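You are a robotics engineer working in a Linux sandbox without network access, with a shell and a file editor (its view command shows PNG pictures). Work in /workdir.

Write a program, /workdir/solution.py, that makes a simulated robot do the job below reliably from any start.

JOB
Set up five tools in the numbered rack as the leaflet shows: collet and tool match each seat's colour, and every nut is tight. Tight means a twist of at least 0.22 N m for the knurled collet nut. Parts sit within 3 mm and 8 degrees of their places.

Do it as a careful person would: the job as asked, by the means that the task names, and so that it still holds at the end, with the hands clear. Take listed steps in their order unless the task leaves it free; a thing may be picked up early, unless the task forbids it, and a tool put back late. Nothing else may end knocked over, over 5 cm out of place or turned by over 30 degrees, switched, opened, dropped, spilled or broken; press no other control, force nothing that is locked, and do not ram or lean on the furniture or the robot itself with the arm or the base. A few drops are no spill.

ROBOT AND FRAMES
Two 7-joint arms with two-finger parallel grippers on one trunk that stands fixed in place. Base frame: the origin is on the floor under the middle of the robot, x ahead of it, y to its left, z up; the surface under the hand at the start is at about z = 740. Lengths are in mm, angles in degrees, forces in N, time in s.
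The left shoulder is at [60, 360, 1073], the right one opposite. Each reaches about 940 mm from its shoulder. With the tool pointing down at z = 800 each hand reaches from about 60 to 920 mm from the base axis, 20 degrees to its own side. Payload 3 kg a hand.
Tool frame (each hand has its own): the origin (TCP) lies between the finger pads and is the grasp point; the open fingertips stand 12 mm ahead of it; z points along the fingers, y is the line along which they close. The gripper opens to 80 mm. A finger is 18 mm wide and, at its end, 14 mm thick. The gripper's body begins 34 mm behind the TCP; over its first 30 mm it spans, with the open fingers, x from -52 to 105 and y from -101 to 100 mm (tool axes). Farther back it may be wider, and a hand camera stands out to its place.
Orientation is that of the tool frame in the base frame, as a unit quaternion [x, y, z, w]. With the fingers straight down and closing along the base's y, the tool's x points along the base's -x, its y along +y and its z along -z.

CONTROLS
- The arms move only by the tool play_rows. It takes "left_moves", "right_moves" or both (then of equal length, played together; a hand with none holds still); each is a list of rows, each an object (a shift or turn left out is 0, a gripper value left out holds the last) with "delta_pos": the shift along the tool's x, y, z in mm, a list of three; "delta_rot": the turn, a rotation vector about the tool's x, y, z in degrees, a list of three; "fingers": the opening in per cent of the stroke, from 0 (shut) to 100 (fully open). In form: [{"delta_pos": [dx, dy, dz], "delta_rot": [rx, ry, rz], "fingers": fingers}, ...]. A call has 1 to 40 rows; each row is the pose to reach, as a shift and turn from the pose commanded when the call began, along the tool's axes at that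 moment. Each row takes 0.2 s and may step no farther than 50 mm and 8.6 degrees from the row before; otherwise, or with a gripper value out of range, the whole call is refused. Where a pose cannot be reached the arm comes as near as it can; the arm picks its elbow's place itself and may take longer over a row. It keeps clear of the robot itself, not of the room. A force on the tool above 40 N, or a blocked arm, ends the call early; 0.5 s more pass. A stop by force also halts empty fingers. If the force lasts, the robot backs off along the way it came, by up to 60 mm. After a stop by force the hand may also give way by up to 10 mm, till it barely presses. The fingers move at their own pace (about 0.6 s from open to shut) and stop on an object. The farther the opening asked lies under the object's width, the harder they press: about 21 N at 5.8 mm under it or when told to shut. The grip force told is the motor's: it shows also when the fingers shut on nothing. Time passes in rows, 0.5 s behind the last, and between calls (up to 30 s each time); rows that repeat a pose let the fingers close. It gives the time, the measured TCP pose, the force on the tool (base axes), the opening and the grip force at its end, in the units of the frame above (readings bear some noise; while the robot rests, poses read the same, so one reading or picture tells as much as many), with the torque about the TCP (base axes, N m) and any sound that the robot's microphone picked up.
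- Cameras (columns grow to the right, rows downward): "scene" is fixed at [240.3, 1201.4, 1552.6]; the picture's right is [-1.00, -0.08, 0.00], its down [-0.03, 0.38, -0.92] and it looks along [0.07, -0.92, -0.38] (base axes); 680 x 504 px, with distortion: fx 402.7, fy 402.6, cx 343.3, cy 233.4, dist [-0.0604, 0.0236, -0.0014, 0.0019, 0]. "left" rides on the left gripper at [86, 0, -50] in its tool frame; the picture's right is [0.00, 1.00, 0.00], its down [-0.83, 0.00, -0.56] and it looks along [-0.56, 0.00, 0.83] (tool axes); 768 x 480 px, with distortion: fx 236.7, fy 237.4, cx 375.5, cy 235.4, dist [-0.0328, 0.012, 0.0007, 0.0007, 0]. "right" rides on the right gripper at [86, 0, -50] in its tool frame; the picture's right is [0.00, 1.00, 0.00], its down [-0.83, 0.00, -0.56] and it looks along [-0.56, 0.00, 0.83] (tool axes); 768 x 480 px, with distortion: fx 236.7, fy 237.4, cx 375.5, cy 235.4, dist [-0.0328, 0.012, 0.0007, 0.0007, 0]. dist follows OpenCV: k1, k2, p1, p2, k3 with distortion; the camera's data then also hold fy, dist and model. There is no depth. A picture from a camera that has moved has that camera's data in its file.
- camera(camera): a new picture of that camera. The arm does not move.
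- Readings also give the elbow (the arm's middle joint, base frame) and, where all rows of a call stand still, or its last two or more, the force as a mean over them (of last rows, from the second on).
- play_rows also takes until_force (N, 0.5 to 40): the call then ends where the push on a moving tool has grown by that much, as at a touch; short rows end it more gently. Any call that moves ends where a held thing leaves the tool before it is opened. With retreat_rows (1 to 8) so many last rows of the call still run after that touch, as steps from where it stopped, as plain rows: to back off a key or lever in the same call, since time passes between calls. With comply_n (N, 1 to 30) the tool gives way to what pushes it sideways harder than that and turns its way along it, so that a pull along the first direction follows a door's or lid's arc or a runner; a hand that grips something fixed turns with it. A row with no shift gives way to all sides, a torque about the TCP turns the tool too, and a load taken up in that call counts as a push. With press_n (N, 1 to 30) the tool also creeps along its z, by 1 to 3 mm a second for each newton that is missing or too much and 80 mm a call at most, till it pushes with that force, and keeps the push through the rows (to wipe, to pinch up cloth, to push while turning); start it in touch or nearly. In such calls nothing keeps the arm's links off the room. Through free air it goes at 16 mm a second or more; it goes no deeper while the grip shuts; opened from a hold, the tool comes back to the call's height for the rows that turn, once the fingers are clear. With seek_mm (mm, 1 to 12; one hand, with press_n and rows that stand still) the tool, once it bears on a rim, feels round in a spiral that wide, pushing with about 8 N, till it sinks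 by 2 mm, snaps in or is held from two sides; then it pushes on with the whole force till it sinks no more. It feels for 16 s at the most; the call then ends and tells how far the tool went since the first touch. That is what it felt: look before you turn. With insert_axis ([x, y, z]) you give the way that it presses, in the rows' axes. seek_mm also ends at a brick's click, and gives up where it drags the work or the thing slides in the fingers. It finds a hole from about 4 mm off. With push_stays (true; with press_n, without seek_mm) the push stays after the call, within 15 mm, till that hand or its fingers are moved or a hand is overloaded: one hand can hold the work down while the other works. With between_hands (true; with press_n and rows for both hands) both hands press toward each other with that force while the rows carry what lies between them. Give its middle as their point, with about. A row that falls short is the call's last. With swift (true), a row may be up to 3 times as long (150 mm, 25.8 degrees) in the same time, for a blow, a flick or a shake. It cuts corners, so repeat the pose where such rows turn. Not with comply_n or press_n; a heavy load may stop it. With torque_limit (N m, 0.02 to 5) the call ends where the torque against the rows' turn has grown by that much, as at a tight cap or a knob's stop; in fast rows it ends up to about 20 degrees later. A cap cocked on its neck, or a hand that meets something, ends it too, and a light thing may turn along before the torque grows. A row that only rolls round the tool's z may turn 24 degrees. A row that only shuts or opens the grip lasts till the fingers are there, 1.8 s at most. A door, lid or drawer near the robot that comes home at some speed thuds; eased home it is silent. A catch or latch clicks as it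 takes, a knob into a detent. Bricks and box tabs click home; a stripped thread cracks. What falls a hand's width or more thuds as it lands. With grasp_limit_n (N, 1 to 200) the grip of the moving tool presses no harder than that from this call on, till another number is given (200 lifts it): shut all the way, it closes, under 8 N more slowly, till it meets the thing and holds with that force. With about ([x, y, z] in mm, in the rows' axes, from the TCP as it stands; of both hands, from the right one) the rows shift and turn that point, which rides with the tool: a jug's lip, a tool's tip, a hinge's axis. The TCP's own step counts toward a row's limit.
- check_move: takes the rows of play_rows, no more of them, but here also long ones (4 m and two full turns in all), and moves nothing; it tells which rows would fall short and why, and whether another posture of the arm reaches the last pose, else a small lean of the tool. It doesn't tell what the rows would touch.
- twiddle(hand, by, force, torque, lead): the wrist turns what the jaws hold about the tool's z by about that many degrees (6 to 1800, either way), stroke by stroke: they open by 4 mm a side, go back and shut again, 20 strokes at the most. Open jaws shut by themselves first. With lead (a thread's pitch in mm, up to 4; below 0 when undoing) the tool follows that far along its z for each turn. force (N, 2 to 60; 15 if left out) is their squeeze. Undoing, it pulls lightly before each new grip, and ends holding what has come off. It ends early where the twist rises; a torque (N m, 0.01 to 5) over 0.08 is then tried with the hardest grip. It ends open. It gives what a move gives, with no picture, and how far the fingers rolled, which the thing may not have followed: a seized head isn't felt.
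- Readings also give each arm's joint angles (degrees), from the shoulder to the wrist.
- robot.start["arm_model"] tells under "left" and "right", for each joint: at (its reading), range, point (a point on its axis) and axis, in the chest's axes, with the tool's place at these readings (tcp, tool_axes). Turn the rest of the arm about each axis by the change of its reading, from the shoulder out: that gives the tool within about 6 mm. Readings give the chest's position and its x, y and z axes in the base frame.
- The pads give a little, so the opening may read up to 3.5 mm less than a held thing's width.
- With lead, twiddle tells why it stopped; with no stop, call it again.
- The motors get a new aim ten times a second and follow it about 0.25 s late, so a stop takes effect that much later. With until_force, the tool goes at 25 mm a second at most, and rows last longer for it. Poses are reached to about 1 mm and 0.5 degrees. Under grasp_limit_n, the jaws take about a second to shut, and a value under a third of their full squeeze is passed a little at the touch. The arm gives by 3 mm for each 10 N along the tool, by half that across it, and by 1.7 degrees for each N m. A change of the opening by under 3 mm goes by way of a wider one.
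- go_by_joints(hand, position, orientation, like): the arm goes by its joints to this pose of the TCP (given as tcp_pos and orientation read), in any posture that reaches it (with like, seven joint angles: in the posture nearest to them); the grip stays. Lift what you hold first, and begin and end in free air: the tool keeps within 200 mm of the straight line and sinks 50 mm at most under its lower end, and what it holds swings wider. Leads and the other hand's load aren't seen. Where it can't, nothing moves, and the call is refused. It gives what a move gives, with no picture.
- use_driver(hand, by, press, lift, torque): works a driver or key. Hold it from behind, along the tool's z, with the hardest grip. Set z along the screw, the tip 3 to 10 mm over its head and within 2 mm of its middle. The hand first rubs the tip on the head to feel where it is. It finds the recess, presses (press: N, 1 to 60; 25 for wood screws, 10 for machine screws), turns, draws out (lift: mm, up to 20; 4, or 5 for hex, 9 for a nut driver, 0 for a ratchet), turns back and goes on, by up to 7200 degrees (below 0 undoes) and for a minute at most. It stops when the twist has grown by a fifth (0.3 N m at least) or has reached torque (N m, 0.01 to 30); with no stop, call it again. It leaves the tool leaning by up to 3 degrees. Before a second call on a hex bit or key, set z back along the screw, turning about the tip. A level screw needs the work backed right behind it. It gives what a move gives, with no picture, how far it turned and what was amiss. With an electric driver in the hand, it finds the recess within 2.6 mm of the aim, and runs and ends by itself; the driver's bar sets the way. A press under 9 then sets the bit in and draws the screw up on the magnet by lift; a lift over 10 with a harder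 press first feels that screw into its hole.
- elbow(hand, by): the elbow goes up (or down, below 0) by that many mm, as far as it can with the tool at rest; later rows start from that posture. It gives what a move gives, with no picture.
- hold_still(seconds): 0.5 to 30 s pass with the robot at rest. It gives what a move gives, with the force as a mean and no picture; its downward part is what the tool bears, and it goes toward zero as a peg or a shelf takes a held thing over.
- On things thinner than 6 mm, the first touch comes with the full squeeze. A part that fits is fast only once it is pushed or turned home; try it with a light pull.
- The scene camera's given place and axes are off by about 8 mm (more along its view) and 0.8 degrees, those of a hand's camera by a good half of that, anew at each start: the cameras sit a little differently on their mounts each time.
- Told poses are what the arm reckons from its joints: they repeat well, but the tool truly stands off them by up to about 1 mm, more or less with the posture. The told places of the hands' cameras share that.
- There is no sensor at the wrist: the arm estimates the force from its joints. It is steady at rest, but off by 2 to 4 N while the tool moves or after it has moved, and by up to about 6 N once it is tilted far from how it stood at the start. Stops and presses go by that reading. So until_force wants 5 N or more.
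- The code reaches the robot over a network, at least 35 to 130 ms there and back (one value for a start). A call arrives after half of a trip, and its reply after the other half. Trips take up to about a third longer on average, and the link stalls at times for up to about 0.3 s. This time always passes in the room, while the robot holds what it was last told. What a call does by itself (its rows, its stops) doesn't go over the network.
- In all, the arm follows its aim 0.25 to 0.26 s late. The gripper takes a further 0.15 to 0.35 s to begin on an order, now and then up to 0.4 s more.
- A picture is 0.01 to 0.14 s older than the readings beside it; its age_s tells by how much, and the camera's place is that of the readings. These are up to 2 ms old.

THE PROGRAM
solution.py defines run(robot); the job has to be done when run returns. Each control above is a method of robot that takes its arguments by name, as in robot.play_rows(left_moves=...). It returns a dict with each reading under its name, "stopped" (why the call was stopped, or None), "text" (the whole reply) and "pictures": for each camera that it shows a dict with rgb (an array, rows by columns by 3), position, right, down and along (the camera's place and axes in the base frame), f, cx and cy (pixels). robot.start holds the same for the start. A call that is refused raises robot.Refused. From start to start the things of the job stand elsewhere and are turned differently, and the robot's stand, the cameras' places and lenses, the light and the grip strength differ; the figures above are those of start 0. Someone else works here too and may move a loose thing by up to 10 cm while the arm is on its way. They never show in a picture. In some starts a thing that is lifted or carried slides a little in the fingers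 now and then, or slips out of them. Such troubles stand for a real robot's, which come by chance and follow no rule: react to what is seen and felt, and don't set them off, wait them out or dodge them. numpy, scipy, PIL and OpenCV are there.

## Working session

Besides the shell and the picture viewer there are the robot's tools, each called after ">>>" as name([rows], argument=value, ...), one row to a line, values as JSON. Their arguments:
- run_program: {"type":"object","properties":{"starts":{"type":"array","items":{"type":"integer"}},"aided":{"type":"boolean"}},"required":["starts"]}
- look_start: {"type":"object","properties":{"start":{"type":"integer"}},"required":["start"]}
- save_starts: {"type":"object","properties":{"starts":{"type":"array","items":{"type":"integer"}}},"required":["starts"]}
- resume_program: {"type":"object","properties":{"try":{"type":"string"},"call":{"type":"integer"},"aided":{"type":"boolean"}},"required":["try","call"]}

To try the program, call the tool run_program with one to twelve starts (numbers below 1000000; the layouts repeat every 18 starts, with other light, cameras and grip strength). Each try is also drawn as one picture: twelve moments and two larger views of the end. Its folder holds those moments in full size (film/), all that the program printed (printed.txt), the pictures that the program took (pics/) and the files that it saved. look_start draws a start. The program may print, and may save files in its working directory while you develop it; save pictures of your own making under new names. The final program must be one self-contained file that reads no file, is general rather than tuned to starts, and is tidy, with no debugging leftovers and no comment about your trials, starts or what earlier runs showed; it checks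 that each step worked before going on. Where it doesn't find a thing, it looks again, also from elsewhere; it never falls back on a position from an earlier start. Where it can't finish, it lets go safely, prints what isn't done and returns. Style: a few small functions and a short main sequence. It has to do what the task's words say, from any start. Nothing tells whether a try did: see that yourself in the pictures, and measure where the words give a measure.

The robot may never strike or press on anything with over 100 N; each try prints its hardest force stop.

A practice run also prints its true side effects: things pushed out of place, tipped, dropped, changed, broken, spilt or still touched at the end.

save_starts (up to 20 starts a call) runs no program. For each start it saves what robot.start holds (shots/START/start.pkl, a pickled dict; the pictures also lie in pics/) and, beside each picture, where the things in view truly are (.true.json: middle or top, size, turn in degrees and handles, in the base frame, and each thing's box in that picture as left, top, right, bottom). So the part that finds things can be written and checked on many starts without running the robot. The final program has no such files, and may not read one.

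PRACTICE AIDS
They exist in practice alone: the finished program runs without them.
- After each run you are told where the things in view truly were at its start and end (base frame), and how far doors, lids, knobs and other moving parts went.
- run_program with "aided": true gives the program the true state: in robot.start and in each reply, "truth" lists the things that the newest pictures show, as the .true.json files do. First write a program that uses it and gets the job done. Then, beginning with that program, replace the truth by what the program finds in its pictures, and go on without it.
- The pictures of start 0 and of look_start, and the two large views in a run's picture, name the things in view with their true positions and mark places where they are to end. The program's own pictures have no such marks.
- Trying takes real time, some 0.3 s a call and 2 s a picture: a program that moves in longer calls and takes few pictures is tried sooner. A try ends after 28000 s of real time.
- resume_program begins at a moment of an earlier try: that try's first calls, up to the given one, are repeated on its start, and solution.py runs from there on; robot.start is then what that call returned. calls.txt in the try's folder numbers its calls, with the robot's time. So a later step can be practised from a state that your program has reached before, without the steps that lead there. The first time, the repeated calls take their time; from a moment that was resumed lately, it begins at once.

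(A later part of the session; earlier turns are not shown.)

```bash
cd /workdir && cat src/d_fixtures.py src/e_parts.py
```

```text
# ---------------------------------------------------------------- finding the fixtures

@dataclass
class Fixture:
    """A thing that stands flat on the bench: the middle of its top and its turn."""
    top: np.ndarray
    yaw: float

    def at(self, points):
        return self.top + points @ turn(Z, self.yaw).T


def outline(half_x, half_y):
    along = np.linspace(-0.95, 0.95, 8)
    corners = np.vstack([lattice(along, [-1, 1], [0]).reshape(-1, 3), lattice([-1, 1], along, [0]).reshape(-1, 3)])
    return corners * [half_x, half_y, 0]


def rectangle(material, half_x, half_y):
    """Marks of a rectangle: its material lies just inside of its outline, and not just outside."""
    return [(material, outline(half_x + d, half_y + d), -np.sign(d) / 2) for d in (-7, -2, 2, 7)]


def find_fixture(views, height, marks, near=None):
    """Where marks (material, points, weight) on a level face fit the views best, and how well."""
    corner, cell = np.array([200.0, -700.0]), 2.0
    plane = lattice(corner[0] + cell * np.arange(500), corner[1] + cell * np.arange(700), [height])[:, :, 0]
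    maps = {material: fused(views, material, plane) for material in {mark[0] for mark in marks}}
    best = (0, near or Fixture(np.array([650, 0, height]), 0.0))
    rounds = [((30, 30), 2, 3, 0.5)] if near else [((300, 560), 8, 30, 3), ((12, 90), 2, 3, 0.5)]
    for reach, step, swing, notch in rounds + [((4, 4), 0.5, 1, 0.2)]:
        found = best[1]
        tops = found.top + lattice(*(np.arange(-r, r, step) for r in reach), [0]).reshape(-1, 3)
        for yaw in found.yaw + np.arange(-swing, swing + notch, notch):
            score = 0
            for material, points, weight in marks:
                cells = np.float32((tops[:, None, :2] + (points @ turn(Z, yaw).T)[:, :2] - corner) / cell)
                score = score + weight * sample(maps[material], cells[..., ::-1]).mean(1)
            if score.max() > best[0]:
                best = (score.max(), Fixture(tops[score.argmax()], yaw))
    return best


def find_rack(views, near=None):
    marks = [(colour, LABELS, 1) for colour in SHANKS if colour != "white"]
    marks += [(colour, LABELS - 37 * Y, -1) for colour in SHANKS if colour != "white"]
    beyond = lattice([-25, 0, 25], [-240, -220, 220, 240], [0]).reshape(-1, 3)
    marks += [("yellow", np.vstack([SEATS - 21 * Y, SEATS + 21 * Y]), 1), ("white", LABELS - 37 * Y, 1), ("steel", beyond, -1)]
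    return find_fixture(views, RACK_TOP, marks + 3 * rectangle("steel", 42, 190), near)


def find_leaflet(views):
    """The middle of the leaflet's foot."""
    foot = lattice([0], np.linspace(-205, 205, 42), [0]).reshape(-1, 3)
    inner, outer = (lattice([6, 12], np.r_[ends, -ends], [0]).reshape(-1, 3) for ends in np.array([[190, 200, 208], [213, 221, 231]]))
    marks = [("wood", foot + d * X, -np.sign(d) / 2) for d in (-9, -2, 2, 9)]
    return find_fixture(views, TABLE, marks + [("wood", inner, -0.6), ("wood", outer, 0.6), ("steel", foot + 130 * X, 0.5)])


def read_labels(views, rack):
    """The colour of each seat's label."""
    window = rack.at(LABELS[:, None] + lattice(range(-12, 13, 3), range(-15, 16, 3), [0]).reshape(-1, 3))
    looks = {colour: fused(views, colour, window).mean(1) * (colour != "white") for colour in SHANKS}
    return max(itertools.permutations(SHANKS), key=lambda order: sum(looks[c][i] for i, c in enumerate(order)))


def label_sightings(views, rack, colours, reach):
    """The middle of each coloured label in each view that shows all of it: (view, label number, pixel)."""
    window = lattice(np.arange(-7 - reach, 7.1 + reach, 0.5), np.arange(-10 - reach, 10.1 + reach, 0.5), [0])
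    for view, (number, colour) in itertools.product(views, enumerate(colours)):
        points = rack.at(LABELS[number] + window.reshape(-1, 3))
        pixels = view.pixels(points)
        weight = view.looks_like(colour, pixels) ** 2
        steep = unit(view.eye - points[0])[2] > 0.55
        if colour != "white" and steep and sample(view.clear, pixels).min() > 0.9 and 500 < weight.sum() < 1500:
            yield view, number, view.pixels(weight @ points / weight.sum())


def calibrate(views, rack, colours):
    """How a camera really sits on its mount, and where it then sees the rack, from the rack's labels."""
    def apply(guess):
        for view in views:
            view.remount(guess[:6])
        return Fixture(rack.top + np.r_[guess[6:8], 0], rack.yaw + guess[8])

    def misses(guess):
        labels = apply(guess).at(LABELS)
        errors = [(view.pixels(labels[number]) - pixel) / 0.4 for view, number, pixel in sightings]
        return np.r_[np.ravel(errors), guess / spread]

    spread = np.array([8, 8, 8, 0.8, 0.8, 0.8, 20, 20, 2])
    guess = np.zeros(9)
    for reach in (9, 4, 3):
        sightings = list(label_sightings(views, apply(guess), colours, reach))
        guess = least_squares(misses, guess, lambda g: approx_fprime(g, misses, spread / 100), loss="soft_l1").x
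    calibrate.info = (len(sightings), np.std(misses(guess)[:-9]) * 0.4, np.sqrt(np.diag(np.linalg.inv((lambda J: J.T @ J)(approx_fprime(guess, misses, spread / 100))))))  # DEV
    return guess[:6], apply(guess)


def grown(relief, margin):
    """A map of heights with all things wider by a margin."""
    return cv2.dilate(relief, disc(round(margin / Bench.CELL)))


class Bench:
    """The fixtures and the loose parts on the bench, with a map of how high things reach."""
    CORNER, CELL = np.array([150.0, -800.0]), 2.0
    GRID = lattice(CORNER[0] + CELL * np.arange(500), CORNER[1] + CELL * np.arange(820), [TABLE])[:, :, 0]

    def __init__(self):
        self.rack = self.stand = self.last_seen = None
        self.loose, self.seated, self.mirages, self.fumbles = [], [], [], []
        self.solid = np.float32(self.GRID[..., 2])
        self.clutter = self.solid + 130

    def note_fixtures(self, views, rack):
        self.rack = rack
        self.add(rack, 43, 191)
        self.add(rack, 13, 215, -60)
        self.add(rack, 9, 175, 7)
        score, self.stand = find_fixture(views, TABLE + 18, rectangle("slate", 119, 47))
        self.add(self.stand, 120, 48)
        self.info = [score, self.stand]  # DEV
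        score, block = find_fixture(views, RACK_TOP, rectangle("blue", 104, 74.5))
        self.info += [score, block]  # DEV
        if score > 0.3:
            self.add(block, 105, 75.5)
        score, leaflet = find_leaflet(views)
        self.info += [score, leaflet]  # DEV
        if score > 0.9:
            self.add(Fixture(leaflet.at(146 * X), leaflet.yaw), 150, 216, 260, slope=np.tan(np.radians(60)))

    def add(self, fixture, half_x, half_y, height=0, slope=0):
        local = (self.GRID - fixture.top) @ turn(Z, fixture.yaw)
        inside = (abs(local[..., :2]) <= [half_x, half_y]).all(2)
        self.solid = np.maximum(self.solid, np.float32(inside * (fixture.top[2] + height + slope * local[..., 0])))

    @classmethod
    def cells(cls, points):
        return tuple(((points[..., i] - cls.CORNER[i]) / cls.CELL + 0.5).astype(int).clip(0, cls.GRID.shape[i] - 1) for i in (0, 1))

    def area(self):
        return np.array([260, self.rack.top[1] - 620]), np.array([990, self.rack.top[1] + 530])

    def stack(self, seat):
        return [part for part in self.seated if norm((part.middle - seat)[:2]) < 20]

    def unseat(self, part):
        self.seated.remove(part)
        self.last_seen = part.middle

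    def lacks(self, shape):
        return (len(SEATS) if shape in (HOLDER, NUT) else 1) - sum(part.shape is shape for part in self.seated)

    def rules_out(self, part):
        """Whether a part would be one of the rack's labels, or inside of a seated part."""
        label = norm(self.rack.at(LABELS) - part.at(part.shape.mark[1])).min() < 20
        return label or any(overlap(part, other) for other in self.seated)

    def credit(self, part):
        """How far a sighting is to be believed: less for each time that it came to nothing. A holder goes first."""
        denials = sum(other.shape is part.shape and norm(other.middle - part.middle) < 10 for other in self.mirages)
        return part.score + 0.1 * (part.shape is HOLDER) - 0.12 * denials

    def doubt(self, part):
        self.mirages.append(part)
        self.last_seen = part.middle

    def floor(self, points):
        return self.solid[self.cells(points)]

    def relief(self, without=()):
        heights = np.maximum(self.solid, self.clutter)
        for part in self.loose + self.seated:
            if part not in without:
                cloud = part.cloud()
                np.maximum.at(heights, self.cells(cloud), np.float32(cloud[:, 2]))
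        return heights

    def note_clutter(self, views):
        """Whatever else hides the wood from every side is taken to stand there."""
        self.clutter[:] = TABLE
        standing = ~ndimage.binary_dilation(self.relief() > TABLE, disc(8))
        for height in range(4, 61, 8):
            points = self.GRID[standing] + height * Z
            bare = [sample(v.clear, p) * (v.looks_like("wood", p) + v.looks_like("yellow", p))
                    for v in views for p in [v.pixels(points)]]
            standing[standing] = np.max(bare, 0) < 0.6
            standing = ndimage.binary_opening(standing, disc(1))
            self.clutter[ndimage.binary_dilation(standing, disc(2))] = TABLE + height + 6

    def best_views(self, views, point, count=4):
        """The nearest views that have a free line of sight to a point."""
        def shows(view):
            line = np.linspace(point + 12 * Z, view.eye, 60)
            return sample(view.clear, view.pixels(point + circle(9, 4))).min() > 0.9 and all(line[:, 2] > self.floor(line))

        return sorted(filter(shows, views), key=lambda view: norm(view.eye - point))[:count]


# ---------------------------------------------------------------- finding the parts

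def likeness(shape, views, middles, axes):
    """How well the views show a part in each of many poses, from about 0 to 1."""
    total, weights = 0, 1e-9
    for view in views:
        sight = view.eye - middles
        angle = np.degrees(np.arccos(np.clip(np.sum(unit(sight) * axes, 1), -1, 1)))
        patches, paints, edges, normals, rims = (column[np.rint(angle / 6).astype(int)] for column in shape.sketches)
        frame, origin = np.float32(frames(axes, sight)), np.float32(middles[:, None])
        across = normals * np.float32(1.5 * norm(sight) / view.picture["f"]).clip(shape.radii.max() / 12)[:, None, None]
        on, inside, outside = (view.pixels(origin + p @ frame) for p in (patches, edges - across, edges + across))
        contrast = np.tanh(norm(sample(view.log, inside) - sample(view.log, outside)) / 0.6)
        polarity = view.looks_like(rims, inside) - view.looks_like(rims, outside)
        seen_on, seen_edge = sample(view.clear, on), sample(view.clear, outside)
        trust = (150 / norm(sight)) ** 2
        total = total + trust * (0.3 * (seen_on * view.looks_like(paints, on)).mean(1)
                                 + (seen_edge * (0.35 * contrast + 0.35 * polarity)).mean(1))
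        weights = weights + trust * np.maximum(0.3 * seen_on.mean(1) + 0.7 * seen_edge.mean(1), 0.5)
    return total / weights


def fit(shape, views, middles, axes, settle, shift=3.0, swing=8.0, rounds=9):
    """The best pose near some guesses; settle() turns any poses into ones that the part can really have."""
    for shrink in 0.7 ** np.arange(rounds):
        middles, axes = settle(middles, axes)
        scores = likeness(shape, views, middles, axes)
        best = np.argsort(-scores)[:8]
        part = Part(shape, middles[best[0]], axes[best[0]], scores[best[0]])
        if part.score < 0.4 - 0.25 * shrink:
            break
        kept = np.resize(best, 96 if swing else 40)
        noise = RANDOM.normal(size=(2, len(kept), 3)) * shrink
        noise[:, :len(best)] = 0
        middles, axes = middles[kept] + shift * noise[0], unit(axes[kept] + np.radians(swing) * noise[1])
    return part


def search(shape, views, bench, area, level, tilts, seeds=40):
    """Likely poses of parts that rest at a level within an area, given by its low and high corner."""
    material, height, size = shape.mark
    ground = lattice(*(np.arange(low, high, 3) for low, high in zip(*area)), [level])[:, :, 0]
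    axes = np.vstack([circle(np.sin(t), int(1 + 23.9 * np.sin(t))) + np.cos(t) * Z for t in np.radians(tilts)])
    lifts = np.unique(np.rint((shape.depth(axes) + height * axes[:, 2]) / 4) * 4)
    marks = ndimage.gaussian_filter(np.max([fused(views, material, ground + lift * Z) for lift in lifts], 0), size / 6)
    promise = (marks - ndimage.grey_opening(marks, (1, 2 * size))).clip(None, marks - ndimage.grey_opening(marks, (2 * size, 1)))
    promise *= abs(bench.floor(ground) - level - 4) < 11
    offsets = lattice(*[np.linspace(-0.6, 0.6, 3 if len(axes) > 1 else 7) * size] * 2, [0]).reshape(-1, 1, 3)
    found = []
    while len(found) < seeds and promise.max() > 0.06:
        seed = ground[np.unravel_index(promise.argmax(), promise.shape)]
        promise[norm(ground - seed) < 1.6 * size] = 0
        if near := bench.best_views(views, seed + lifts[0] * Z):
            guesses = (seed + offsets - height * axes).reshape(-1, 3), np.tile(axes, (len(offsets), 1))
            found.append(fit(shape, near, *guesses, resting(shape, level), swing=8 * (len(axes) > 1)))
    return found


def refit(part, views, reach=6):
    """A resting part's pose as close views show it."""
    shape, swing = part.shape, 6 * (abs(part.axis[2]) < 0.999)
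    middles = part.middle + lattice(*[np.arange(-reach, reach + 1, 1.5)] * 2, [0]).reshape(-1, 3)
    settle = resting(shape, part.middle[2] - shape.depth(part.axis))
    part = fit(shape, views, middles, np.tile(part.axis, (len(middles), 1)), settle, 1.5, swing)
    return centred(part, views, lattice(*[np.linspace(-1.5, 1.5, 13)] * 2, [0]).reshape(-1, 3))


def centred(part, views, shifts):
    """The part at the middle of those shifts that the views support best."""
    scores = likeness(part.shape, views, part.middle + shifts, np.tile(part.axis, (len(shifts), 1)))
    weights = (scores - scores.max() + 0.04).clip(0)
    return replace(part, middle=part.middle + weights @ shifts / weights.sum(), score=scores.max())


def resting(shape, level):
    return lambda middles, axes: (np.c_[middles[:, :2], level + shape.depth(axes)], axes)


def distinct(parts, bench):
    """The likeliest parts that don't claim the same room, no more of a shape than are lacking."""
    kept = []
    for part in sorted(parts, key=bench.credit, reverse=True):
        if sum(other.shape is part.shape for other in kept) < bench.lacks(part.shape) and not any(overlap(part, other) for other in kept):
            kept.append(part)
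    return kept


def overlap(one, other):
    (a, a_radii), (b, b_radii) = one.core(), other.core()
    return (norm(a[:, None] - b) < 0.55 * (a_radii[:, None] + b_radii)).any()
```

```bash
cd /workdir && cat src/f_arm.py src/g_plan.py
```

```text
# ---------------------------------------------------------------- the arms

class Failed(Exception):
    """A step did not work."""


def box(xs, ys, zs, step):
    """Points on the faces of a box."""
    sides = zip((xs, ys, zs), (step, step, 2 * step))
    points = lattice(*(np.linspace(low, high, (high - low) // gap + 2) for (low, high), gap in sides))
    points[1:-1, 1:-1, 1:-1] = np.nan
    return points[~np.isnan(points[..., 0])]


CAMERA = np.array([86.0, 0, -50])
FINGER = np.vstack([box((-9, 9), (0, 14), (-2, 12), 5), box((-9, 9), (0, 21), (-14, -2), 7), box((-10, 10), (0, 27), (-34, -14), 7)])
PALM = np.vstack([box((-20, 20), (-102, 102), (-103, -34), 8), box((-52, -20), (-16, 16), (-76, -42), 8),
                  box((70, 108), (-16, 16), (-80, -44), 8), box((20, 80), (-16, 16), (-110, -70), 9),
                  box((-30, 30), (40, 96), (-150, -103), 14), *(circle(46 + z / 20, 16) - z * Z for z in range(105, 330, 22))])
KNUCKLE = np.vstack([circle(58 * np.sin(a), int(1 + 14 * np.sin(a))) - 58 * np.cos(a) * Z for a in (0, 0.4, 0.8, 1.3)])


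def depth_into(relief, points):
    """How deep sets of points reach into the things on the bench."""
    return (relief[Bench.cells(points)] - points[..., 2]).max(-1)


def fingers(gap):
    return [(FINGER + gap / 2 * Y) * [1, side, 1] for side in (1, -1)]


@dataclass
class Pose:
    """The place and the axes of a hand, or many of them."""
    place: np.ndarray
    axes: np.ndarray

    def __add__(self, shift):
        return Pose(self.place + shift, self.axes)

    def __getitem__(self, index):
        return Pose(self.place[index], self.axes[index])

    def at(self, points):
        return self.place[..., None, :] + points @ self.axes.mT

    def outside(self, held):
        return replace(held, middle=self.place + self.axes @ held.middle, axis=self.axes @ held.axis)

    def inside(self, part):
        return replace(part, middle=(part.middle - self.place) @ self.axes, axis=part.axis @ self.axes)

    def angle(self, other):
        return norm(rotvec(self.axes.mT @ other.axes))


def joined(*poses):
    return Pose(np.vstack([pose.place for pose in poses]), np.vstack([pose.axes.reshape(-1, 3, 3) for pose in poses]))


def paced(path, step):
    """A path cut into rows of at most a step each; a fast one begins and ends gently."""
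    effort = np.maximum(norm(np.diff(path.place, axis=0)) / step, path[1:].angle(path[:-1]) / min(8, step / 2))
    effort = np.r_[0, np.cumsum(effort + 1e-6)]
    count = int(effort[-1]) + (3 if step > 10 else 1)
    rows = np.minimum(np.minimum(np.arange(count), np.arange(count)[::-1]) + 1, 3 if step > 10 else 1)
    times = np.cumsum(rows) / rows.sum() * effort[-1]
    places = np.column_stack([np.interp(times, effort, column) for column in path.place.T])
    return Pose(places, Slerp(effort, Rotation.from_matrix(path.axes))(times).as_matrix())


class Chain:
    """An arm's joints."""

    def __init__(self, start, side):
        model, chest, origin = start["arm_model"][side], np.array(start["chest axes"]), start["chest position"]
        self.zero, (self.low, self.high) = np.array(model["at"]), np.array(model["range"]).T
        self.points, self.axes = model["point"] @ chest + origin, unit(model["axis"] @ chest)
        self.tool = Pose(model["tcp"] @ chest + origin, Rotation.from_matrix((model["tool_axes"] @ chest).T).as_matrix())

    def forward(self, joints):
        """The hand's poses in many postures, and a point on each joint's axis and that axis."""
        spin, shift, points, axes = np.tile(np.eye(3), (len(joints), 1, 1)), 0, [], []
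        for point, axis, angles in zip(self.points, self.axes, (joints - self.zero).T):
            points.append(spin @ point + shift)
            axes.append(spin @ axis)
            spin = spin @ turn(axis, angles)
            shift = points[-1] - spin @ point
        return Pose(spin @ self.tool.place + shift, spin @ self.tool.axes), points, axes

    def forearm(self, joints):
        """Points on the underside of the forearm and the wrist, which bulge to their left, in many postures."""
        _, points, axes = self.forward(joints)
        back, left = unit(points[3] - points[5]), axes[5] * np.sign(self.axes[5, 1])
        middles = [points[5] + b * back + l * left for b, l in ((0, 0), (0, 40), (0, 78), (65, 78), (130, 55), (195, 15), (260, 0))]
        return np.hstack([middle[:, None] + KNUCKLE for middle in middles])

    def solve(self, poses):
        """The postures for many poses, and how awkward each is: without end where the pose is out of reach."""
        joints = np.tile([0.0, 10, 0, 110, 0, 60, 0], (len(poses.place), 1))
        joints[:, 0] = np.degrees(np.arctan2(*(poses.place - self.points[0]).T[1::-1]))
        for done in np.linspace(0, 1, 36):
            reached, points, axes = self.forward(joints)
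            slopes = np.dstack([np.cross(axes, reached.place - points) / 300, axes]).transpose(1, 2, 0)
            error = np.c_[(poses.place - reached.place) / 300, np.radians(rotvec(poses.axes @ reached.axes.mT))]
            relax = np.radians(joints) * [0, 0, -0.4, 0, -0.1, 0, 0] * (done < 0.7)
            wanted = error[..., None] - slopes @ relax[..., None]
            change = relax + (slopes.mT @ np.linalg.solve(slopes @ slopes.mT + 2e-3 * np.eye(6), wanted))[..., 0]
            change *= np.eye(7)[6] if done < 0.05 else 0.3 / np.maximum(abs(change).max(1, keepdims=True), 0.3)
            joints += np.degrees(change)
            joints[:, :6] = joints[:, :6].clip(self.low[:6] + 6, self.high[:6] - 6)
        middle = (self.low + self.high) / 2
        joints[:, 6] = (joints[:, 6] - middle[6] + 180) % 360 + middle[6] - 180
        room = np.minimum(self.high - joints, joints - self.low - [0, 0, 0, 30, 0, 0, 0]).min(1)
        cost = (joints[:, 2] / 60) ** 2 + (joints[:, 4] / 90) ** 2 + (1 - room / 20).clip(0)
        return joints, np.where((norm(error) < 3e-3) & (room > 4), cost, np.inf)


class Arm:
    """One arm with its gripper and its camera."""

    def __init__(self, robot, side, bench):
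        self.robot, self.side, self.bench = robot, side, bench
        self.sign = 1 if side == "left" else -1
        self.chain = Chain(robot.start, side)
        self.mount, self.eye, self.gain = np.zeros(6), CAMERA, None
        self.held = None  # the part in the fingers, in the tool frame
        self.other, self.parked = None, False
        self.read(robot.start)
        self.aim = self.pose

    def read(self, reply):
        place, turned, joints, self.gap = (reply[f"{self.side}_{name}"]
                                           for name in ("tcp_pos", "orientation", "joint angles", "finger_gap"))
        self.pose, self.joints = Pose(np.array(place, float), Rotation.from_quat(turned).as_matrix()), np.array(joints)

    def play(self, rows, aim, **limits):
        """Play rows that lead to an aim. Tells why the hand did not get there, if it did not."""
        reply = self.robot.play_rows(**{f"{self.side}_moves": rows}, **limits)
        self.read(reply)
        stop = reply["stopped"] or next((name for name in reply if "out of reach" in name), "")
        self.aim = self.pose if stop else aim
        if self.held and (self.gap < 1.5 or "left the tool" in stop):
            self.lose()
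        return stop

    def lose(self):
        lost, self.held = self.pose.outside(self.held), None
        self.bench.last_seen = lost.middle
        self.follow(self.aim + 10 * Z, 5)
        raise Failed(f"the {lost.shape.name} slipped out of the fingers")

    def follow(self, path, step, gap=None, **limits):
        path = paced(joined(self.aim, path), step)
        opening = {} if gap is None else {"fingers": min(gap / 0.8, 100)}
        for first in range(0, len(path.place), 40):
            poses, start = path[first:first + 40], self.aim
            shifts, turns = (poses.place - start.place) @ start.axes, rotvec(start.axes.T @ poses.axes)
            rows = [{"delta_pos": s, "delta_rot": t, **opening} for s, t in zip(shifts.tolist(), turns.tolist())]
            if stop := self.play(rows, poses[-1], **limits):
                return stop
        return ""

    def move(self, path, step=25, gap=None):
        """Move through free air; the next move then makes up for what this one was off."""
        if stop := self.follow(path, step, gap):
            raise Failed(stop)
        self.aim = self.pose

    def feel(self, pose, step=2.5, force=6):
        """Move slowly where the hand may meet something. Tells whether it did."""
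        return bool(self.follow(pose, step, until_force=force))

    def set_gap(self, gap):
        self.play([{"fingers": min(gap / 0.8, 100)}], self.aim)

    def roll(self, degrees, step, **limits):
        angles = np.linspace(0, degrees, int(abs(degrees) / step) + 2)[1:].tolist()
        aim = Pose(self.aim.place, self.aim.axes @ turn(Z, degrees))
        return self.play([{"delta_rot": [0, 0, angle]} for angle in angles], aim, **limits)

    def wrist_roll(self):
        """How far the hand is rolled from the middle of its wrist's range."""
        chain = self.chain
        return np.sign(chain.axes[6] @ chain.tool.axes[:, 2]) * (self.joints[6] - (chain.low[6] + chain.high[6]) / 2)

    def lifts(self, poses, margin, gap=None):
        """How far poses have to rise for the arm and its load to clear everything by a margin."""
        load = [self.held.cloud()[::5]] if self.held else []
        relief = grown(self.bench.relief().clip(TABLE + 40), margin) + margin
        hand = joined(poses).at(np.vstack([PALM, *fingers(gap or self.gap), *load]))
        forearm = self.chain.forearm(self.chain.solve(joined(poses))[0])
        return depth_into(relief, np.hstack([hand, forearm])).clip(0).reshape(poses.place.shape[:-1])

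    def raised(self, pose, lift):
        """A pose lifted, and drawn in as far as the arm's length asks for."""
        poses = joined(*(pose + lift * Z + pull * unit(self.chain.points[0] - pose.place) for pull in range(0, 130, 4)))
        return poses[(self.chain.solve(poses)[1] < np.inf).argmax()]

    def go(self, goal, gap=None):
        """Go up, across and down to a pose, or as near above it as there is ample room."""
        if not self.other.parked and not self.parked_at(goal):
            self.other.park()
        self.parked = False
        if lift := self.lifts(self.aim, 8):
            self.move(self.raised(self.aim, lift + 5), 15)
        above = self.raised(goal, self.lifts(goal, 10, gap))
        joints = self.chain.solve(joined(above))[0][0]
        near = norm(above.place - self.aim.place) < 130 and above.angle(self.aim) < 40
        path = paced(joined(self.aim, above), 10) if near else self.chain.forward(np.linspace(self.joints, joints, 32)[1:])[0]
        path += ndimage.maximum_filter1d(self.lifts(path, 10 if near else 24, gap), 3)[:, None] * Z
        stop = self.follow(joined(path[:-1], above), 35 if self.held else 48, gap)
        if "out of reach" in stop:
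            self.go_by_joints(self.raised(above, 70), joints)
            stop = self.follow(above, 25, gap)
        if stop:
            raise Failed(stop)
        self.aim = self.pose

    def go_by_joints(self, goal, joints):
        self.follow(self.raised(self.aim, 70), 25)
        try:
            self.read(self.robot.go_by_joints(hand=self.side, position=goal.place.tolist(), like=joints.tolist(),
                                              orientation=Rotation.from_matrix(goal.axes).as_quat().tolist()))
        except self.robot.Refused as refusal:
            raise Failed(f"the {self.side} arm finds no way") from refusal
        self.aim = self.pose

    def parked_at(self, pose):
        return norm(pose.place - [330, 520 * self.sign, 1050]) < 1

    def park(self):
        self.go(Pose(np.array([330.0, 520 * self.sign, 1050]), down()))
        self.parked = True

    def picture(self):
        gripper = [self.pose.at(points) for points in (np.array([[20, 0, -30]]), *fingers(self.gap))]
        return {**self.robot.camera(camera=self.side)["pictures"][self.side], "gripper": gripper}

    def view(self, picture=None):
        view = View(picture or self.picture(), self.mount, self.gain)
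        view.unmask(*view.picture["gripper"])
        return view

    def look_at(self, point, like, height=115, offsets=(-45, 45)):
        """Views down onto a point from places along the tool's y, with the hand turned much like a given pose."""
        axes = np.array([down(yaw, pitch) for yaw in range(0, 360, 15) for pitch in (8, 20, 34)])
        stations = [Pose(point + height * Z + axes @ (offset * Y - self.eye), axes) for offset in offsets]
        lifts = np.max([self.lifts(poses, 14) for poses in stations], 0)
        stations = [poses + lifts[:, None] * Z for poses in stations]
        costs = stations[0].angle(like) / 30 + lifts / 30 + np.max([self.chain.solve(poses)[1] for poses in stations], 0)
        if costs.min() == np.inf:
            raise Failed(f"the {self.side} hand can't look at {point.round()}")
        views = []
        for pose in sorted((poses[costs.argmin()] for poses in stations), key=lambda pose: norm(pose.place - self.aim.place)):
            self.go(pose)
            views.append(self.view())
        return views


# ---------------------------------------------------------------- choosing how to take a part

NOSE, NOSE_WIDTH = 45, 24.5  # how far from its middle a holder is taken, and how thick it is there


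@dataclass
class Grip:
    held: Part  # in the tool frame
    width: float
    cost: float = 0.0
    level: bool = False  # whether it takes a lying part as if that lay level


def pinch(shape, height, lean, width, cost=0.0, shallow=False):
    """A grip across a part's axis with the fingers leaning from it; a shallow one keeps them off the bench under it."""
    axis, across = turn(Y, -lean) @ -Z, turn(Y, -lean) @ X * np.sign(lean)
    overhang = shallow * max(0, (FINGER @ across).max() - width / 2 + 2)
    return Grip(Part(shape, overhang * across - height * axis, axis), width, cost + abs(lean) / 30, shallow)


def grips(shape):
    """The grips with which a part can be put into its place."""
    if shape is HOLDER:
        return [pinch(shape, NOSE, lean, NOSE_WIDTH) for lean in range(-90, 1, 10)]
    tool = shape in TOOLS.values()
    bite, width = (7.5, 33) if shape is NUT else (26, 2 * shape.radii.max()) if tool else (10, 18.4)
    return ([pinch(shape, shape.half - bite + (FINGER @ turn(Y, -lean) @ Z).max(), lean, width, abs(lean - 1) / 30)
             for lean in range(-40, 51, 10)]
            + [pinch(shape, 16, side * lean, width, 3, True) for side in (1, -1) for lean in (60, 70, 80, 90) if tool])


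def spare_grips(shape):
    """Further grips, with which a part can be taken to a better spot: across it, or from end to end of it or its flange."""
    if shape is HOLDER:
        return ([Grip(Part(shape, 28.7 * Z - 15.5 * axis, axis), 18, 3, True) for axis in (Y, -Y)]
                + [pinch(shape, height, side * lean, width, cost) for side in (1, -1) for lean in range(60, 121, 15)
                   for height, width, cost in ((14, 45.5, 0), (-6, 30, 0.5), (-14, 28, 1))])
    radius = shape.radii.max()
    return ([Grip(Part(shape, (reach - radius) * Z, axis), 2 * shape.half, reach / 3, True)
             for reach in np.array([14, 17]) + radius / 5 for axis in (Y, -Y)]
            + [pinch(shape, 3, side * lean, 2 * radius, 1, True) for side in (1, -1) for lean in range(45, 136, 15)])


def levelled(part):
    """A part that lies a little aslant as it would lie if it were tipped level."""
    if abs(part.axis[2]) > 0.35:
        return part
    axis, radius = unit(part.axis * [1, 1, 0]), part.shape.radii.max()
    return replace(part, middle=part.middle + radius * part.axis[2] * axis + (radius - part.shape.depth(part.axis)) * Z, axis=axis)


def hand_poses(held, part):
    """The poses of the hand, spun round a part's axis, in which what it holds is where the part is."""
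    level = np.cross(part.axis, Z) + 1e-4 * Y
    axes = frames(part.axis, level).T @ turn(Z, np.arange(0, 360, 10)) @ frames(held.axis, Y + 1e-4 * X)
    return Pose(part.middle - axes @ held.middle, axes)


def crowding(poses, gap, reliefs):
    """The cost of how near the hand comes to other things: without end where it would touch them."""
    rolls = abs(poses.axes[:, 2, 1])
    costs = np.where((rolls < 0.52) & (poses.axes[:, 2, 2] < 0.1), 6 * rolls, np.inf)
    hand, close = np.vstack([PALM, *fingers(gap)]), costs < np.inf
    slanted = close & (rolls > 0.1)
    for relief, cost in zip(reliefs, (0.5, 1.0, 2.0, np.inf)):
        close[close] = depth_into(relief, poses[close].at(hand)) > 0
        costs[close] += cost
    for back in (15, 35):
        costs[slanted] += np.where(depth_into(reliefs[-1], (poses + back * upward(poses))[slanted].at(hand)) > 0, np.inf, 0)
    return costs


def upward(poses):
    """The way up that keeps a part midway between the fingers."""
    return unit(Z - poses.axes[..., 2:, 1] * poses.axes[..., 1])


def best_poses(arms, ways, parts):
    """For each arm and grip, the cost and the pose of the best way to have the hand at one of some parts."""
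    relief = arms[0].bench.relief(without=parts)
    reliefs = [grown(relief, margin) + np.where(relief > TABLE, rise, min(rise, 1.5))
               for margin, rise in ((12, 3), (6, 3), (4, 2), (2, 1))]
    options = [joined(*(hand_poses(grip.held, levelled(part) if grip.level else part) for part in parts)) for grip in ways]
    tight = np.concatenate([crowding(poses, grip.width + 11, reliefs) for grip, poses in zip(ways, options)])
    poses, found = joined(*options)[tight < np.inf], []
    for fumble in arms[0].bench.fumbles if len(poses.place) else []:
        tight[tight < np.inf] += (norm(poses.place - fumble.place) < 15) * (2 + 2 * (poses.angle(fumble) < 15))
    for arm in arms:
        costs = tight.copy()
        if len(poses.place):
            joints, reach = arm.chain.solve(poses)
            reach = np.maximum(reach, arm.chain.solve(poses + 60 * Z)[1])
            reach += np.interp(depth_into(reliefs[0], arm.chain.forearm(joints)), [-25, 0], [0, 2], right=np.inf)
            costs[tight < np.inf] += reach + poses.angle(arm.pose) / (90 if len(arms) == 1 else 600)
        found += [(row.min(), poses[row.argmin()]) for row, poses in zip(costs.reshape(len(ways), -1), options)]
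    return found


@dataclass
class Plan:
    cost: float
    arm: Arm
    part: Part
    grip: Grip
    pose: Pose
    ways: list
    goals: list


def best_plan(arms, parts, ways, goals):
    """The best way to take one of some parts to one of some goals; its cost is without end if there is none."""
    puts = best_poses(arms, ways, goals)
    plans = [Plan(grip.cost + take + put + 0.3 * arm.parked, arm, part, grip, pose, ways, goals) for part in parts
             for (arm, grip), (take, pose), (put, _) in zip(itertools.product(arms, ways), best_poses(arms, ways, [part]), puts)]
    return min(plans, key=lambda plan: plan.cost)


def best_route(arms, parts, goal):
    """The best plan toward a goal: straight there, or to a spot from which that is easy, or else to any free spot."""
    shape, bench = goal.shape, arms[0].bench
    direct = best_plan(arms, parts, grips(shape), [goal])
    if direct.cost < 6:
        return direct
    ways = spare_grips(shape) + grips(shape) * (shape is not HOLDER)
    places = free_places(bench, shape, 90 if shape is HOLDER else min(shape.rests))
    costs = [best_plan(arms, [place], grips(shape), [goal]).cost for place in places]
    relay = best_plan(arms, parts, ways, [place for place, cost in zip(places, costs) if cost <= min(costs) + 1])
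    if direct.cost < relay.cost + (3 if shape is HOLDER else np.inf):
        return direct
    return relay if relay.cost < np.inf else best_plan(arms, parts, ways, free_places(bench, shape, 90))


def free_places(bench, shape, tilt):
    """Ways to put a part down at a tilt on a free spot that both hands reach."""
    room = ndimage.distance_transform_edt(bench.relief() <= TABLE) * Bench.CELL
    merit = room.clip(0, 60 + shape.half) - norm(Bench.GRID - [430, 0, TABLE]) / 6
    spot = Bench.GRID[np.unravel_index(merit.argmax(), merit.shape)]
    axes = circle(np.sin(np.radians(tilt)), 8 if tilt else 1) + np.cos(np.radians(tilt)) * Z
    return [Part(shape, spot + shape.depth(axis) * Z, axis) for axis in axes]


def way_out(part, bench):
    """The least shift along the bench after which nothing is right above a part."""
    shifts = np.vstack([circle(distance, 24) for distance in range(0, 90, 4)])
    cloud = part.cloud()[::4] + shifts[:, None] + 20 * Z
    return shifts[(grown(bench.solid, 4)[Bench.cells(cloud)] < cloud[..., 2]).all(1).argmax()]
```

```bash
cd /workdir && cat src/h_look.py src/i_job.py
```

```text
# ---------------------------------------------------------------- looking round

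SHAPES = [HOLDER, NUT, *COLLETS.values(), *TOOLS.values()]
SURE = 0.42  # the least likeness of a part that is really there


def shoot(arm, stations):
    """Pictures from stations: the camera's place, and the hand's yaw and pitch."""
    pictures = []
    for eye, yaw, pitch in stations:
        axes = down(yaw * arm.sign, pitch)
        arm.go(Pose(eye - axes @ CAMERA, axes), gap=80)
        pictures.append(arm.picture())
    return pictures


def sweep(arm, shift=0):
    """Pictures of an arm's half of the bench."""
    places = [(450, 150), (450, 370), (450, 590), (740, 590), (740, 370), (740, 150)]
    stations = [(np.array([x, y * arm.sign, 1040]) + shift, -80, 15) for x, y in places]
    return shoot(arm, stations + [(np.array([600, 300 * arm.sign, 1040]) + shift, 0, 10)])


def survey(arms, bench):
    """Find the rack, tune the cameras on it and map the bench. Tells the colours of the seats."""
    pictures = {arm: sweep(arm) for arm in arms}
    for shift in (-70 * Z, 60 * X, None):
        views = [View(picture, arm.mount, colour_gain(pictures[arm])) for arm in arms for picture in pictures[arm]]
        score, rack = find_rack(views)
        print("rack", score, rack)  # DEV
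        if score > 1:
            break
        if shift is None:
            raise Failed("the rack is not to be seen")
        pictures = {arm: pictures[arm] + sweep(arm, shift) for arm in arms}
    colours, racks, views = read_labels(views, rack), [], []
    for arm in arms[::-1]:
        near = rack.at(np.array([-33, arm.sign * 80, 0]))
        stations = [([0, 0, 220], -80, 10), ([-100, 0, 160], 0, 0), ([50, 0, 180], 0, 30), ([0, 0, 220], 70, 10)]
        arm.gain = colour_gain(pictures[arm])
        pictures[arm] += shoot(arm, [(near + offset, yaw, pitch) for offset, yaw, pitch in stations])
        own = [View(picture, arm.mount, arm.gain) for picture in pictures[arm]]
        arm.mount, rack = calibrate(own, find_rack(own[-4:], rack)[1], colours)
        arm.eye = (own[-1].eye - arm.pose.place) @ arm.pose.axes
        print("calibrated", arm.side, arm.mount, rack, colours, calibrate.info)  # DEV
        racks, views = racks + [rack], views + [arm.view(picture) for picture in pictures[arm]]
    bench.note_fixtures(views, Fixture(np.mean([rack.top for rack in racks], 0), np.mean([rack.yaw for rack in racks])))
    print("fixtures", bench.info)  # DEV
    arm = nearest(arms, bench.stand.top)
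    views += map(arm.view, shoot(arm, [(bench.stand.top + [x, 150 * arm.sign, 190], -90, 0) for x in (-90, 0, 90)]))
    note_parts(bench, views, SHAPES, bench.area(), fallen=False)
    bench.note_clutter(views)
    return colours


def note_parts(bench, views, shapes, area, fallen):
    """Replace what is known of some kinds of loose parts in an area by what the views show there."""
    found = [part for part in bench.loose
             if part.shape not in shapes or not all((area[0] < part.middle[:2]) & (part.middle[:2] < area[1]))]
    for shape in shapes:
        if shape in TOOLS.values():
            found += search(shape, views, bench, around(bench.stand.top, 130), TABLE + 4, (0,))
        if fallen or shape is HOLDER:
            levels = (TABLE, bench.stand.top[2], RACK_TOP) if fallen else (TABLE,)
            found += [part for level in levels for part in search(shape, views, bench, area, level, shape.rests)]
        if shape is not HOLDER and 0 in shape.rests:
            found += [replace(part, score=part.score + 0.03) for part in search(shape, views, bench, area, TABLE, (0,))]
    bench.loose = distinct([part for part in found if part.score > SURE and not bench.rules_out(part)], bench)
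    for part in bench.loose:
        bench.clutter[norm(Bench.GRID[..., :2] - part.middle[:2]) < part.shape.half + 22] = TABLE
    print("parts", *(f"\n   {p.shape.name} {p.middle} {p.axis} {p.score:.2f}" for p in bench.loose if p.shape in shapes))  # DEV


def nearest(arms, point):
    """The arm that best reaches a point."""
    return min(arms, key=lambda arm: max(norm(arm.chain.points[0] - point), 740) + 10 * arm.parked)


def around(point, reach):
    return point[:2] - reach, point[:2] + reach


def hunt(arms, bench, shape):
    """Look for missing parts of a kind: near where one was last seen, or else all over the bench."""
    spot, bench.last_seen = bench.last_seen, None
    if spot is None:
        shift = RANDOM.uniform([-50, -60, -60], [20, 60, 0])
        views, area = [arm.view(picture) for arm in arms for picture in sweep(arm, shift)], bench.area()
    else:
        arm = nearest(arms, spot)
        middle = np.r_[spot[:2].clip([400, -560], [700, 560]), 1000]
        stations = [([-70, 0, 0], 0, 8), ([70, 0, 0], 0, 25), ([30, -60, 0], -70, 15), ([30, 60, 0], -70, 15)]
        pictures = shoot(arm, [(middle + offset, yaw, pitch) for offset, yaw, pitch in stations])
        views, area = [arm.view(picture) for picture in pictures], around(spot, 170)
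    note_parts(bench, views, [shape], area, fallen=True)


def inspect(arm, part, like):
    """Look closely at a loose part; tells where it is."""
    bench, tall = arm.bench, part.shape is HOLDER
    views = arm.look_at(part.at(part.shape.mark[1]), like, 150 if tall else 125)
    seen = refit(part, bench.best_views(views, part.at(part.shape.mark[1])) or views)
    print(f"inspect {part.shape.name} {seen.middle} {seen.axis} {seen.score:.2f} moved {seen.middle - part.middle}", TRUE(arm, seen))  # DEV
    bench.loose.remove(part)
    if seen.score < SURE:
        bench.doubt(part)
        raise Failed(f"the {part.shape.name} is not where it was seen")
    bench.loose.append(seen)
    return seen


def check_hold(arm):
    """Look at how a holder has swung in the fingers. Tells whether that differs from what was known."""
    held, pose, view = arm.held, arm.pose, arm.view()
    if held.shape is not HOLDER:
        print(f"hold {held.shape.name} 0 gap {arm.gap}", TRUE(arm, pose.outside(held)))  # DEV
        return False
    axes = (turn(Y, np.arange(-12, 97, 2)) @ -Z)[:, None]
    middles = lattice([-4, -2, 0, 2], [0], -NOSE - np.arange(-2, 13, 2)).reshape(-1, 3) @ frames(axes[:, 0], np.cross(axes[:, 0], Y))
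    middles, axes = middles.reshape(-1, 3), np.broadcast_to(axes, middles.shape).reshape(-1, 3)
    scores = likeness(HOLDER, [view], pose.at(middles), axes @ pose.axes.T)
    weights = (scores - scores.max() + 0.03).clip(0) * (axes @ axes[scores.argmax()] > 0.99)
    arm.held = Part(HOLDER, weights @ middles / weights.sum(), unit(weights @ axes))
    print(f"hold holder {scores.max():.2f} lean {LEAN(held):.1f} {LEAN(arm.held):.1f} {arm.held.at(NOSE)} gap {arm.gap}", TRUE(arm, pose.outside(arm.held)))  # DEV
    return norm(arm.held.at(-HOLDER.half) - held.at(-HOLDER.half)) > 4


def find_slots(view, holder):
    """Where the middle of a holder that stands in a seat is, and the yaw of its slots, from a view down onto it."""
    def light(points):
        return sample(view.log, view.pixels(points + 24.5 * Z)).mean(-1)

    middles = holder.middle + lattice(*[np.linspace(-4, 4, 33)] * 2, [0]).reshape(-1, 3)
    rings = light(middles[:, None, None] + np.array([circle(radius, 60) for radius in np.arange(21, 24.1, 0.5)]))
    middle = middles[(rings[:, 3:] - rings[:, :-3]).clip(0, 0.7).mean(2).max(1).argmax()]
    yaws = np.arange(0, 180, 0.5)
    strips = lattice([-11.5, -10, 10, 11.5, -7, -5.5, -2, 2, 5.5, 7], np.r_[-20.5:-17:1, 17.5:21:1], [0])[:, :, 0]
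    strips = light(middle + strips @ turn(Z, yaws).mT[:, None]).mean(2)
    contrast = ndimage.gaussian_filter1d(strips[:, 4:].mean(1) - strips[:, :4].mean(1), 4, mode="wrap")
    print("slot", middle - holder.middle, yaws[contrast.argmax()], contrast.max())  # DEV
    return middle, yaws[contrast.argmax()]


def is_there(arm, part):
    """Whether the hand that has just left a part sees it in its place; if not, it looks again from two more sides."""
    def shows(views):
        print(f"there {part.shape.name} {centred(part, views, shifts).score:.2f}", TRUE(arm, part))  # DEV
        return centred(part, views, shifts).score > 0.33

    shifts = lattice([-1.5, 0, 1.5], [-1.5, 0, 1.5], range(-3, 10, 2)).reshape(-1, 3)
    return shows([arm.view()]) or shows(arm.look_at(part.at(part.shape.half), arm.pose, 100, (-65, 65)))


# ---------------------------------------------------------------- handling the parts

ON_KEYS, ON_THREAD = 7.0, 4.5  # how far above its place a holder or a nut rests before it is turned
TIGHT = 0.22  # N m


def take(plan):
    """Grip a part and lift it clear. Fingers that close along a part that lies aslant first tip it level."""
    arm, part, pose, width, bench = plan.arm, plan.part, plan.pose, plan.grip.width, plan.arm.bench
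    taken = levelled(part) if plan.grip.held.axis[1] else part
    entry = pose + (part.axis[2] - taken.axis[2]) * (pose.place[2] - TABLE) * (0.1 * Z - taken.axis)
    arm.go(entry + 40 * upward(pose), gap=width + 11)
    arm.move(entry + max(arm.aim.place[2] - pose.place[2] - 25, 30) * upward(pose), 12)
    if arm.feel(entry, 5, 8) and norm(arm.pose.place - entry.place) > 4:
        arm.move(entry + 40 * upward(pose), 12)
        raise Failed(f"the hand met something on its way to the {part.shape.name}")
    if norm(entry.place - pose.place) > 1:
        arm.feel(pose, 3, 15)
    arm.set_gap(0)
    print(f"take {part.shape.name} {arm.side} width {width} gap {arm.gap} lean {LEAN(plan.grip.held):.0f} cost {plan.cost:.1f} off {(arm.pose.place - pose.place) @ pose.axes} z {pose.axes[:, 2]} q {arm.joints}")  # DEV
    if not 0.85 * width - 1.1 < arm.gap < 1.09 * width:
        let_go(arm, width)
        bench.doubt(part)
        raise Failed(f"the fingers did not get hold of the {part.shape.name}")
    bench.loose.remove(part)
    arm.held = (pose + pose.axes @ ((arm.pose.place - pose.place) @ pose.axes * [1, 0, 1])).inside(taken)
    if part.axis[2] < 0.5 and (shift := way_out(part, bench)).any():
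        arm.feel(joined(pose + 4 * Z, pose + 4 * Z + shift), 5, 15)
    arm.feel(arm.aim + 18 * Z, 5, 20)
    if width == NOSE_WIDTH:
        rear_up(arm)
    else:
        arm.move(arm.raised(arm.aim, 40), 15)


def rear_up(arm):
    """Lift a holder by its nose, swinging it about its far end till the hand stands straight above it."""
    start, end = arm.aim, arm.aim.outside(arm.held).at(-HOLDER.half)
    pitch = np.degrees(np.arcsin(start.axes[2, 0]))
    swings = turn(start.axes[:, 1], np.linspace(0, -max(pitch, 0), 6))
    arc = Pose(end + swings @ (start.place - end), swings @ start.axes)
    arm.move(joined(arc, arm.raised(arc[-1], 70)), 15)


def let_go(arm, width=0):
    arm.held = None
    arm.set_gap(max(arm.gap, width) + 11)
    arm.move(arm.raised(arm.aim + 25 * upward(arm.aim), 20), 12)


def placing(arm, goals):
    """The best pose of the hand for putting what it holds at one of some goals."""
    cost, pose = best_poses([arm], [Grip(arm.held, arm.gap)], [replace(goal, middle=goal.middle + 2 * Z) for goal in goals])[0]
    if cost == np.inf:
        raise Failed(f"the {arm.held.shape.name} can't be put there as it lies in the fingers")
    return pose + -2 * Z


def put_down(arm, goals):
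    pose = placing(arm, goals)
    arm.go(pose + 20 * Z)
    arm.feel(pose + 12 * Z, 5, 10)
    arm.feel(pose)
    arm.bench.loose.append(pose.outside(arm.held))
    let_go(arm)


def fetch(arms, bench, goal):
    """Pick up a part for a goal, by way of a better spot if need be. Tells which arm holds it."""
    shape = goal.shape
    for _ in range(4):
        parts = [part for part in bench.loose if part.shape is shape]
        if bench.last_seen is not None or not parts:
            hunt(arms, bench, shape)
            continue
        plan = best_route(arms, parts, goal)
        if plan.cost == np.inf:
            bench.doubt(parts[0])
            raise Failed(f"no hand can get at the {shape.name}")
        plan = best_plan([plan.arm], [inspect(plan.arm, plan.part, plan.pose)], plan.ways, plan.goals)
        if plan.cost < np.inf:
            bench.fumbles.append(plan.pose)
            take(plan)
            bench.fumbles.pop()
            if goal in plan.goals:
                return plan.arm
            put_down(plan.arm, plan.goals)
    raise Failed(f"no {shape.name} could be picked up")


def insert(arm, part, drop, depth, slack):
    """Let the part in the hand go a drop above its place, or a slack higher. A depth above that, it can meet a rim."""
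    goal = replace(part, middle=part.middle + drop * Z)
    for reach in (1, 2, 3):
        for _ in range(3):
            pose = placing(arm, [goal])
            arm.go(pose + (depth + 14) * Z)
            if not check_hold(arm):
                break
        nudges = lattice(range(-reach, reach + 1), np.arange(1 - reach, reach) * 0.9, [0]).reshape(-1, 3)
        for nudge in sorted(nudges, key=norm)[:9 * reach] @ upright(pose).T * (5 if part.shape is HOLDER else 1.3):
            arm.move(pose + nudge + (depth + 8) * Z, 10)
            arm.feel(pose + nudge, 4 if depth > 40 else 2.5, 9 if part.shape is HOLDER else 6)
            print(f"insert {goal.shape.name} nudge {nudge} off {arm.pose.place - pose.place} q {arm.joints}")  # DEV
            if arm.pose.place[2] - pose.place[2] < slack:
                arm.bench.seated.append(part)
                return let_go(arm)
            arm.move(pose + nudge + (depth + 10) * Z, 10)
    raise Failed(f"the {part.shape.name} does not go in")


def upright(pose):
    """The axes of a hand once it is stood with its fingers straight down."""
    return frames(-Z, np.cross(Z, pose.axes[:, 1])).T


def stands_proud(arm, part):
    """Whether the fingertips meet something a little above where a seated part's top should be."""
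    gap, margin = (20, 1) if part.shape is NUT else (2, 2.5)
    pose = Pose(part.at(part.shape.half + margin + FINGER[:, 2].max()), upright(arm.aim))
    arm.go(pose + 22 * Z, gap)
    proud = arm.feel(pose, 4, 7)
    print(f"proud {proud} {arm.pose.place - pose.place}")  # DEV
    arm.move(pose + 22 * Z, 12)
    return proud


def turn_onto_keys(arms, holder):
    """Turn a holder that stands on its seat's keys till its slots take them."""
    standing = replace(holder, middle=holder.middle + ON_KEYS * Z)
    arm, pose = nearest(arms, holder.at(52)), Pose(standing.at(52), down(arms[0].bench.rack.yaw))
    for nudge in np.vstack([np.zeros((2, 3)), circle(1.0, 4)]):
        middle, yaw = find_slots(arm.look_at(standing.at(61), pose, 115, (0,))[0], standing)
        twist = (yaw - arm.bench.rack.yaw + 120) % 180 - 120
        start, end = pose + (middle - standing.middle), Pose(pose.place + nudge, turn(Z, -twist) @ pose.axes)
        arm.go(start + 30 * Z, gap=68)
        arm.feel(start, 5, 8)
        arm.set_gap(0)
        if not 20 < arm.gap < 30:
            let_go(arm, 25)
            arm.bench.unseat(holder)
            raise Failed("the holder is not in its seat")
        arm.follow(joined(start + 4 * Z, end + 4 * Z), 12)
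        met = arm.feel(end + -(ON_KEYS + 1) * Z, 2, 9)
        print(f"turned gap {arm.gap} met {met} off {arm.pose.place - end.place}")  # DEV
        let_go(arm)
        if not stands_proud(arm, holder):
            return
    raise Failed("the holder does not drop onto the keys")


def stroke(arm, place, torque):
    """Wind the wrist back, grip a nut and turn it. Tells how far it went and whether it held against a torque."""
    arm.set_gap(46)
    arm.roll(-140 - arm.wrist_roll(), 23)
    arm.move(Pose(place, frames(-Z, arm.aim.axes[:, 0]).T), 10)
    arm.set_gap(0)
    if not 29 < arm.gap < 37:
        arm.bench.unseat(arm.bench.stack(place)[-1])
        raise Failed("the nut is not on its holder")
    start = arm.pose
    stop = arm.roll(280, 12, torque_limit=torque)
    turned = (rotvec(start.axes.T @ arm.pose.axes)[2] + 30) % 360 - 30
    print(f"stroke gap {arm.gap} turned {turned:.0f} off {arm.pose.place - place} {stop and stop[:110]} q {arm.joints}")  # DEV
    return turned, "torque" in stop


def tighten(arms, nut):
    """Screw a nut down till it twice holds against more than the twist asked for, then as hard as the fingers can."""
    arm, pose = nearest(arms, nut.middle), Pose(nut.at(NUT.half + 7.8), down(60))
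    arm.go(pose + 50 * Z, gap=46)
    arm.move(pose + 22 * Z, 12)
    arm.feel(pose, 4)
    total = holds = 0
    try:
        for _ in range(12):
            turned, held = stroke(arm, pose.place, TIGHT + 0.03)
            total, holds = total + turned, held * (1 + holds * (turned < 70))
            if holds == 2:
                arm.roll(45, 4)
                break
    finally:
        let_go(arm, 35)
    if holds < 2 or (total < 600 and stands_proud(arm, nut)):
        raise Failed("the nut does not come home tight")


# ---------------------------------------------------------------- the steps of the leaflet

def place_of(shape, seat):
    above_rack = -5 if shape is HOLDER else 58 if shape is NUT else 50 if shape in COLLETS.values() else 71.5
    return Part(shape, seat + above_rack * Z, Z)


def fit_holder(arms, bench, seat, colour):
    if not bench.stack(seat):
        arm = fetch(arms, bench, place_of(HOLDER, seat + ON_KEYS * Z))
        check_hold(arm)
        insert(arm, place_of(HOLDER, seat), drop=ON_KEYS, depth=66, slack=18)
    turn_onto_keys(arms, bench.stack(seat)[0])


def drop_in(arms, bench, shape, seat, depth, slack):
    """Put a collet or a tool into its place and make sure that it sits there."""
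    arm = nearest(arms, seat)
    if bench.stack(seat)[-1].shape is not shape:
        arm = fetch(arms, bench, place_of(shape, seat + 2.5 * Z))
        insert(arm, place_of(shape, seat), 2.5, depth, slack)
    part = bench.stack(seat)[-1]
    if not is_there(arm, part):
        bench.unseat(part)
        raise Failed(f"the {shape.name} is not in its place")
    if stands_proud(arm, part):
        raise Failed(f"the {shape.name} stands too high")


def fit_collet(arms, bench, seat, colour):
    drop_in(arms, bench, COLLETS[colour], seat, depth=19.5, slack=9)


def fit_tool(arms, bench, seat, colour):
    drop_in(arms, bench, TOOLS[colour], seat, depth=29.5, slack=16)


def fit_nut(arms, bench, seat, colour):
    if bench.stack(seat)[-1].shape is not NUT:
        arm = fetch(arms, bench, place_of(NUT, seat + ON_THREAD * Z))
        insert(arm, place_of(NUT, seat), drop=ON_THREAD, depth=58, slack=5)
    tighten(arms, bench.stack(seat)[-1])


def empty_hands(arms, bench):
    """Put down on a free spot whatever a hand still holds."""
    for arm, tilt in itertools.product(arms, (0, 90, 60, 30)):
        if arm.held and (tilt or arm.held.shape.half < 20):
            with contextlib.suppress(Failed):
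                put_down(arm, free_places(bench, arm.held.shape, tilt))


def persist(step, arms, bench, seat, colour):
    """Try a step till it has worked."""
    for tries_left in range(7, -1, -1):
        try:
            CHECKPOINT(step, arms, bench, seat, colour)  # DEV
            return step(arms, bench, seat, colour)
        except Failed as failure:
            print(f"{colour} seat: {failure}")
            empty_hands(arms, bench)
            if not tries_left:
                raise


def run(robot):
    bench = Bench()
    arms = left, right = Arm(robot, "left", bench), Arm(robot, "right", bench)
    left.other, right.other = right, left
    try:
        colours = survey(arms, bench)
        for step in (fit_holder, fit_collet, fit_tool, fit_nut):
            for seat, colour in reversed(list(zip(bench.rack.at(SEATS), colours))):
                persist(step, arms, bench, seat, colour)
        print("All five tools are set up and their nuts are tight.")
    except Failed as failure:
        print(f"Not done: {failure}. Still to fit:", ", ".join(f"{bench.lacks(s)} x {s.name}" for s in SHAPES if bench.lacks(s)))
    for arm in arms:
        with contextlib.suppress(Failed):
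            arm.park()
```

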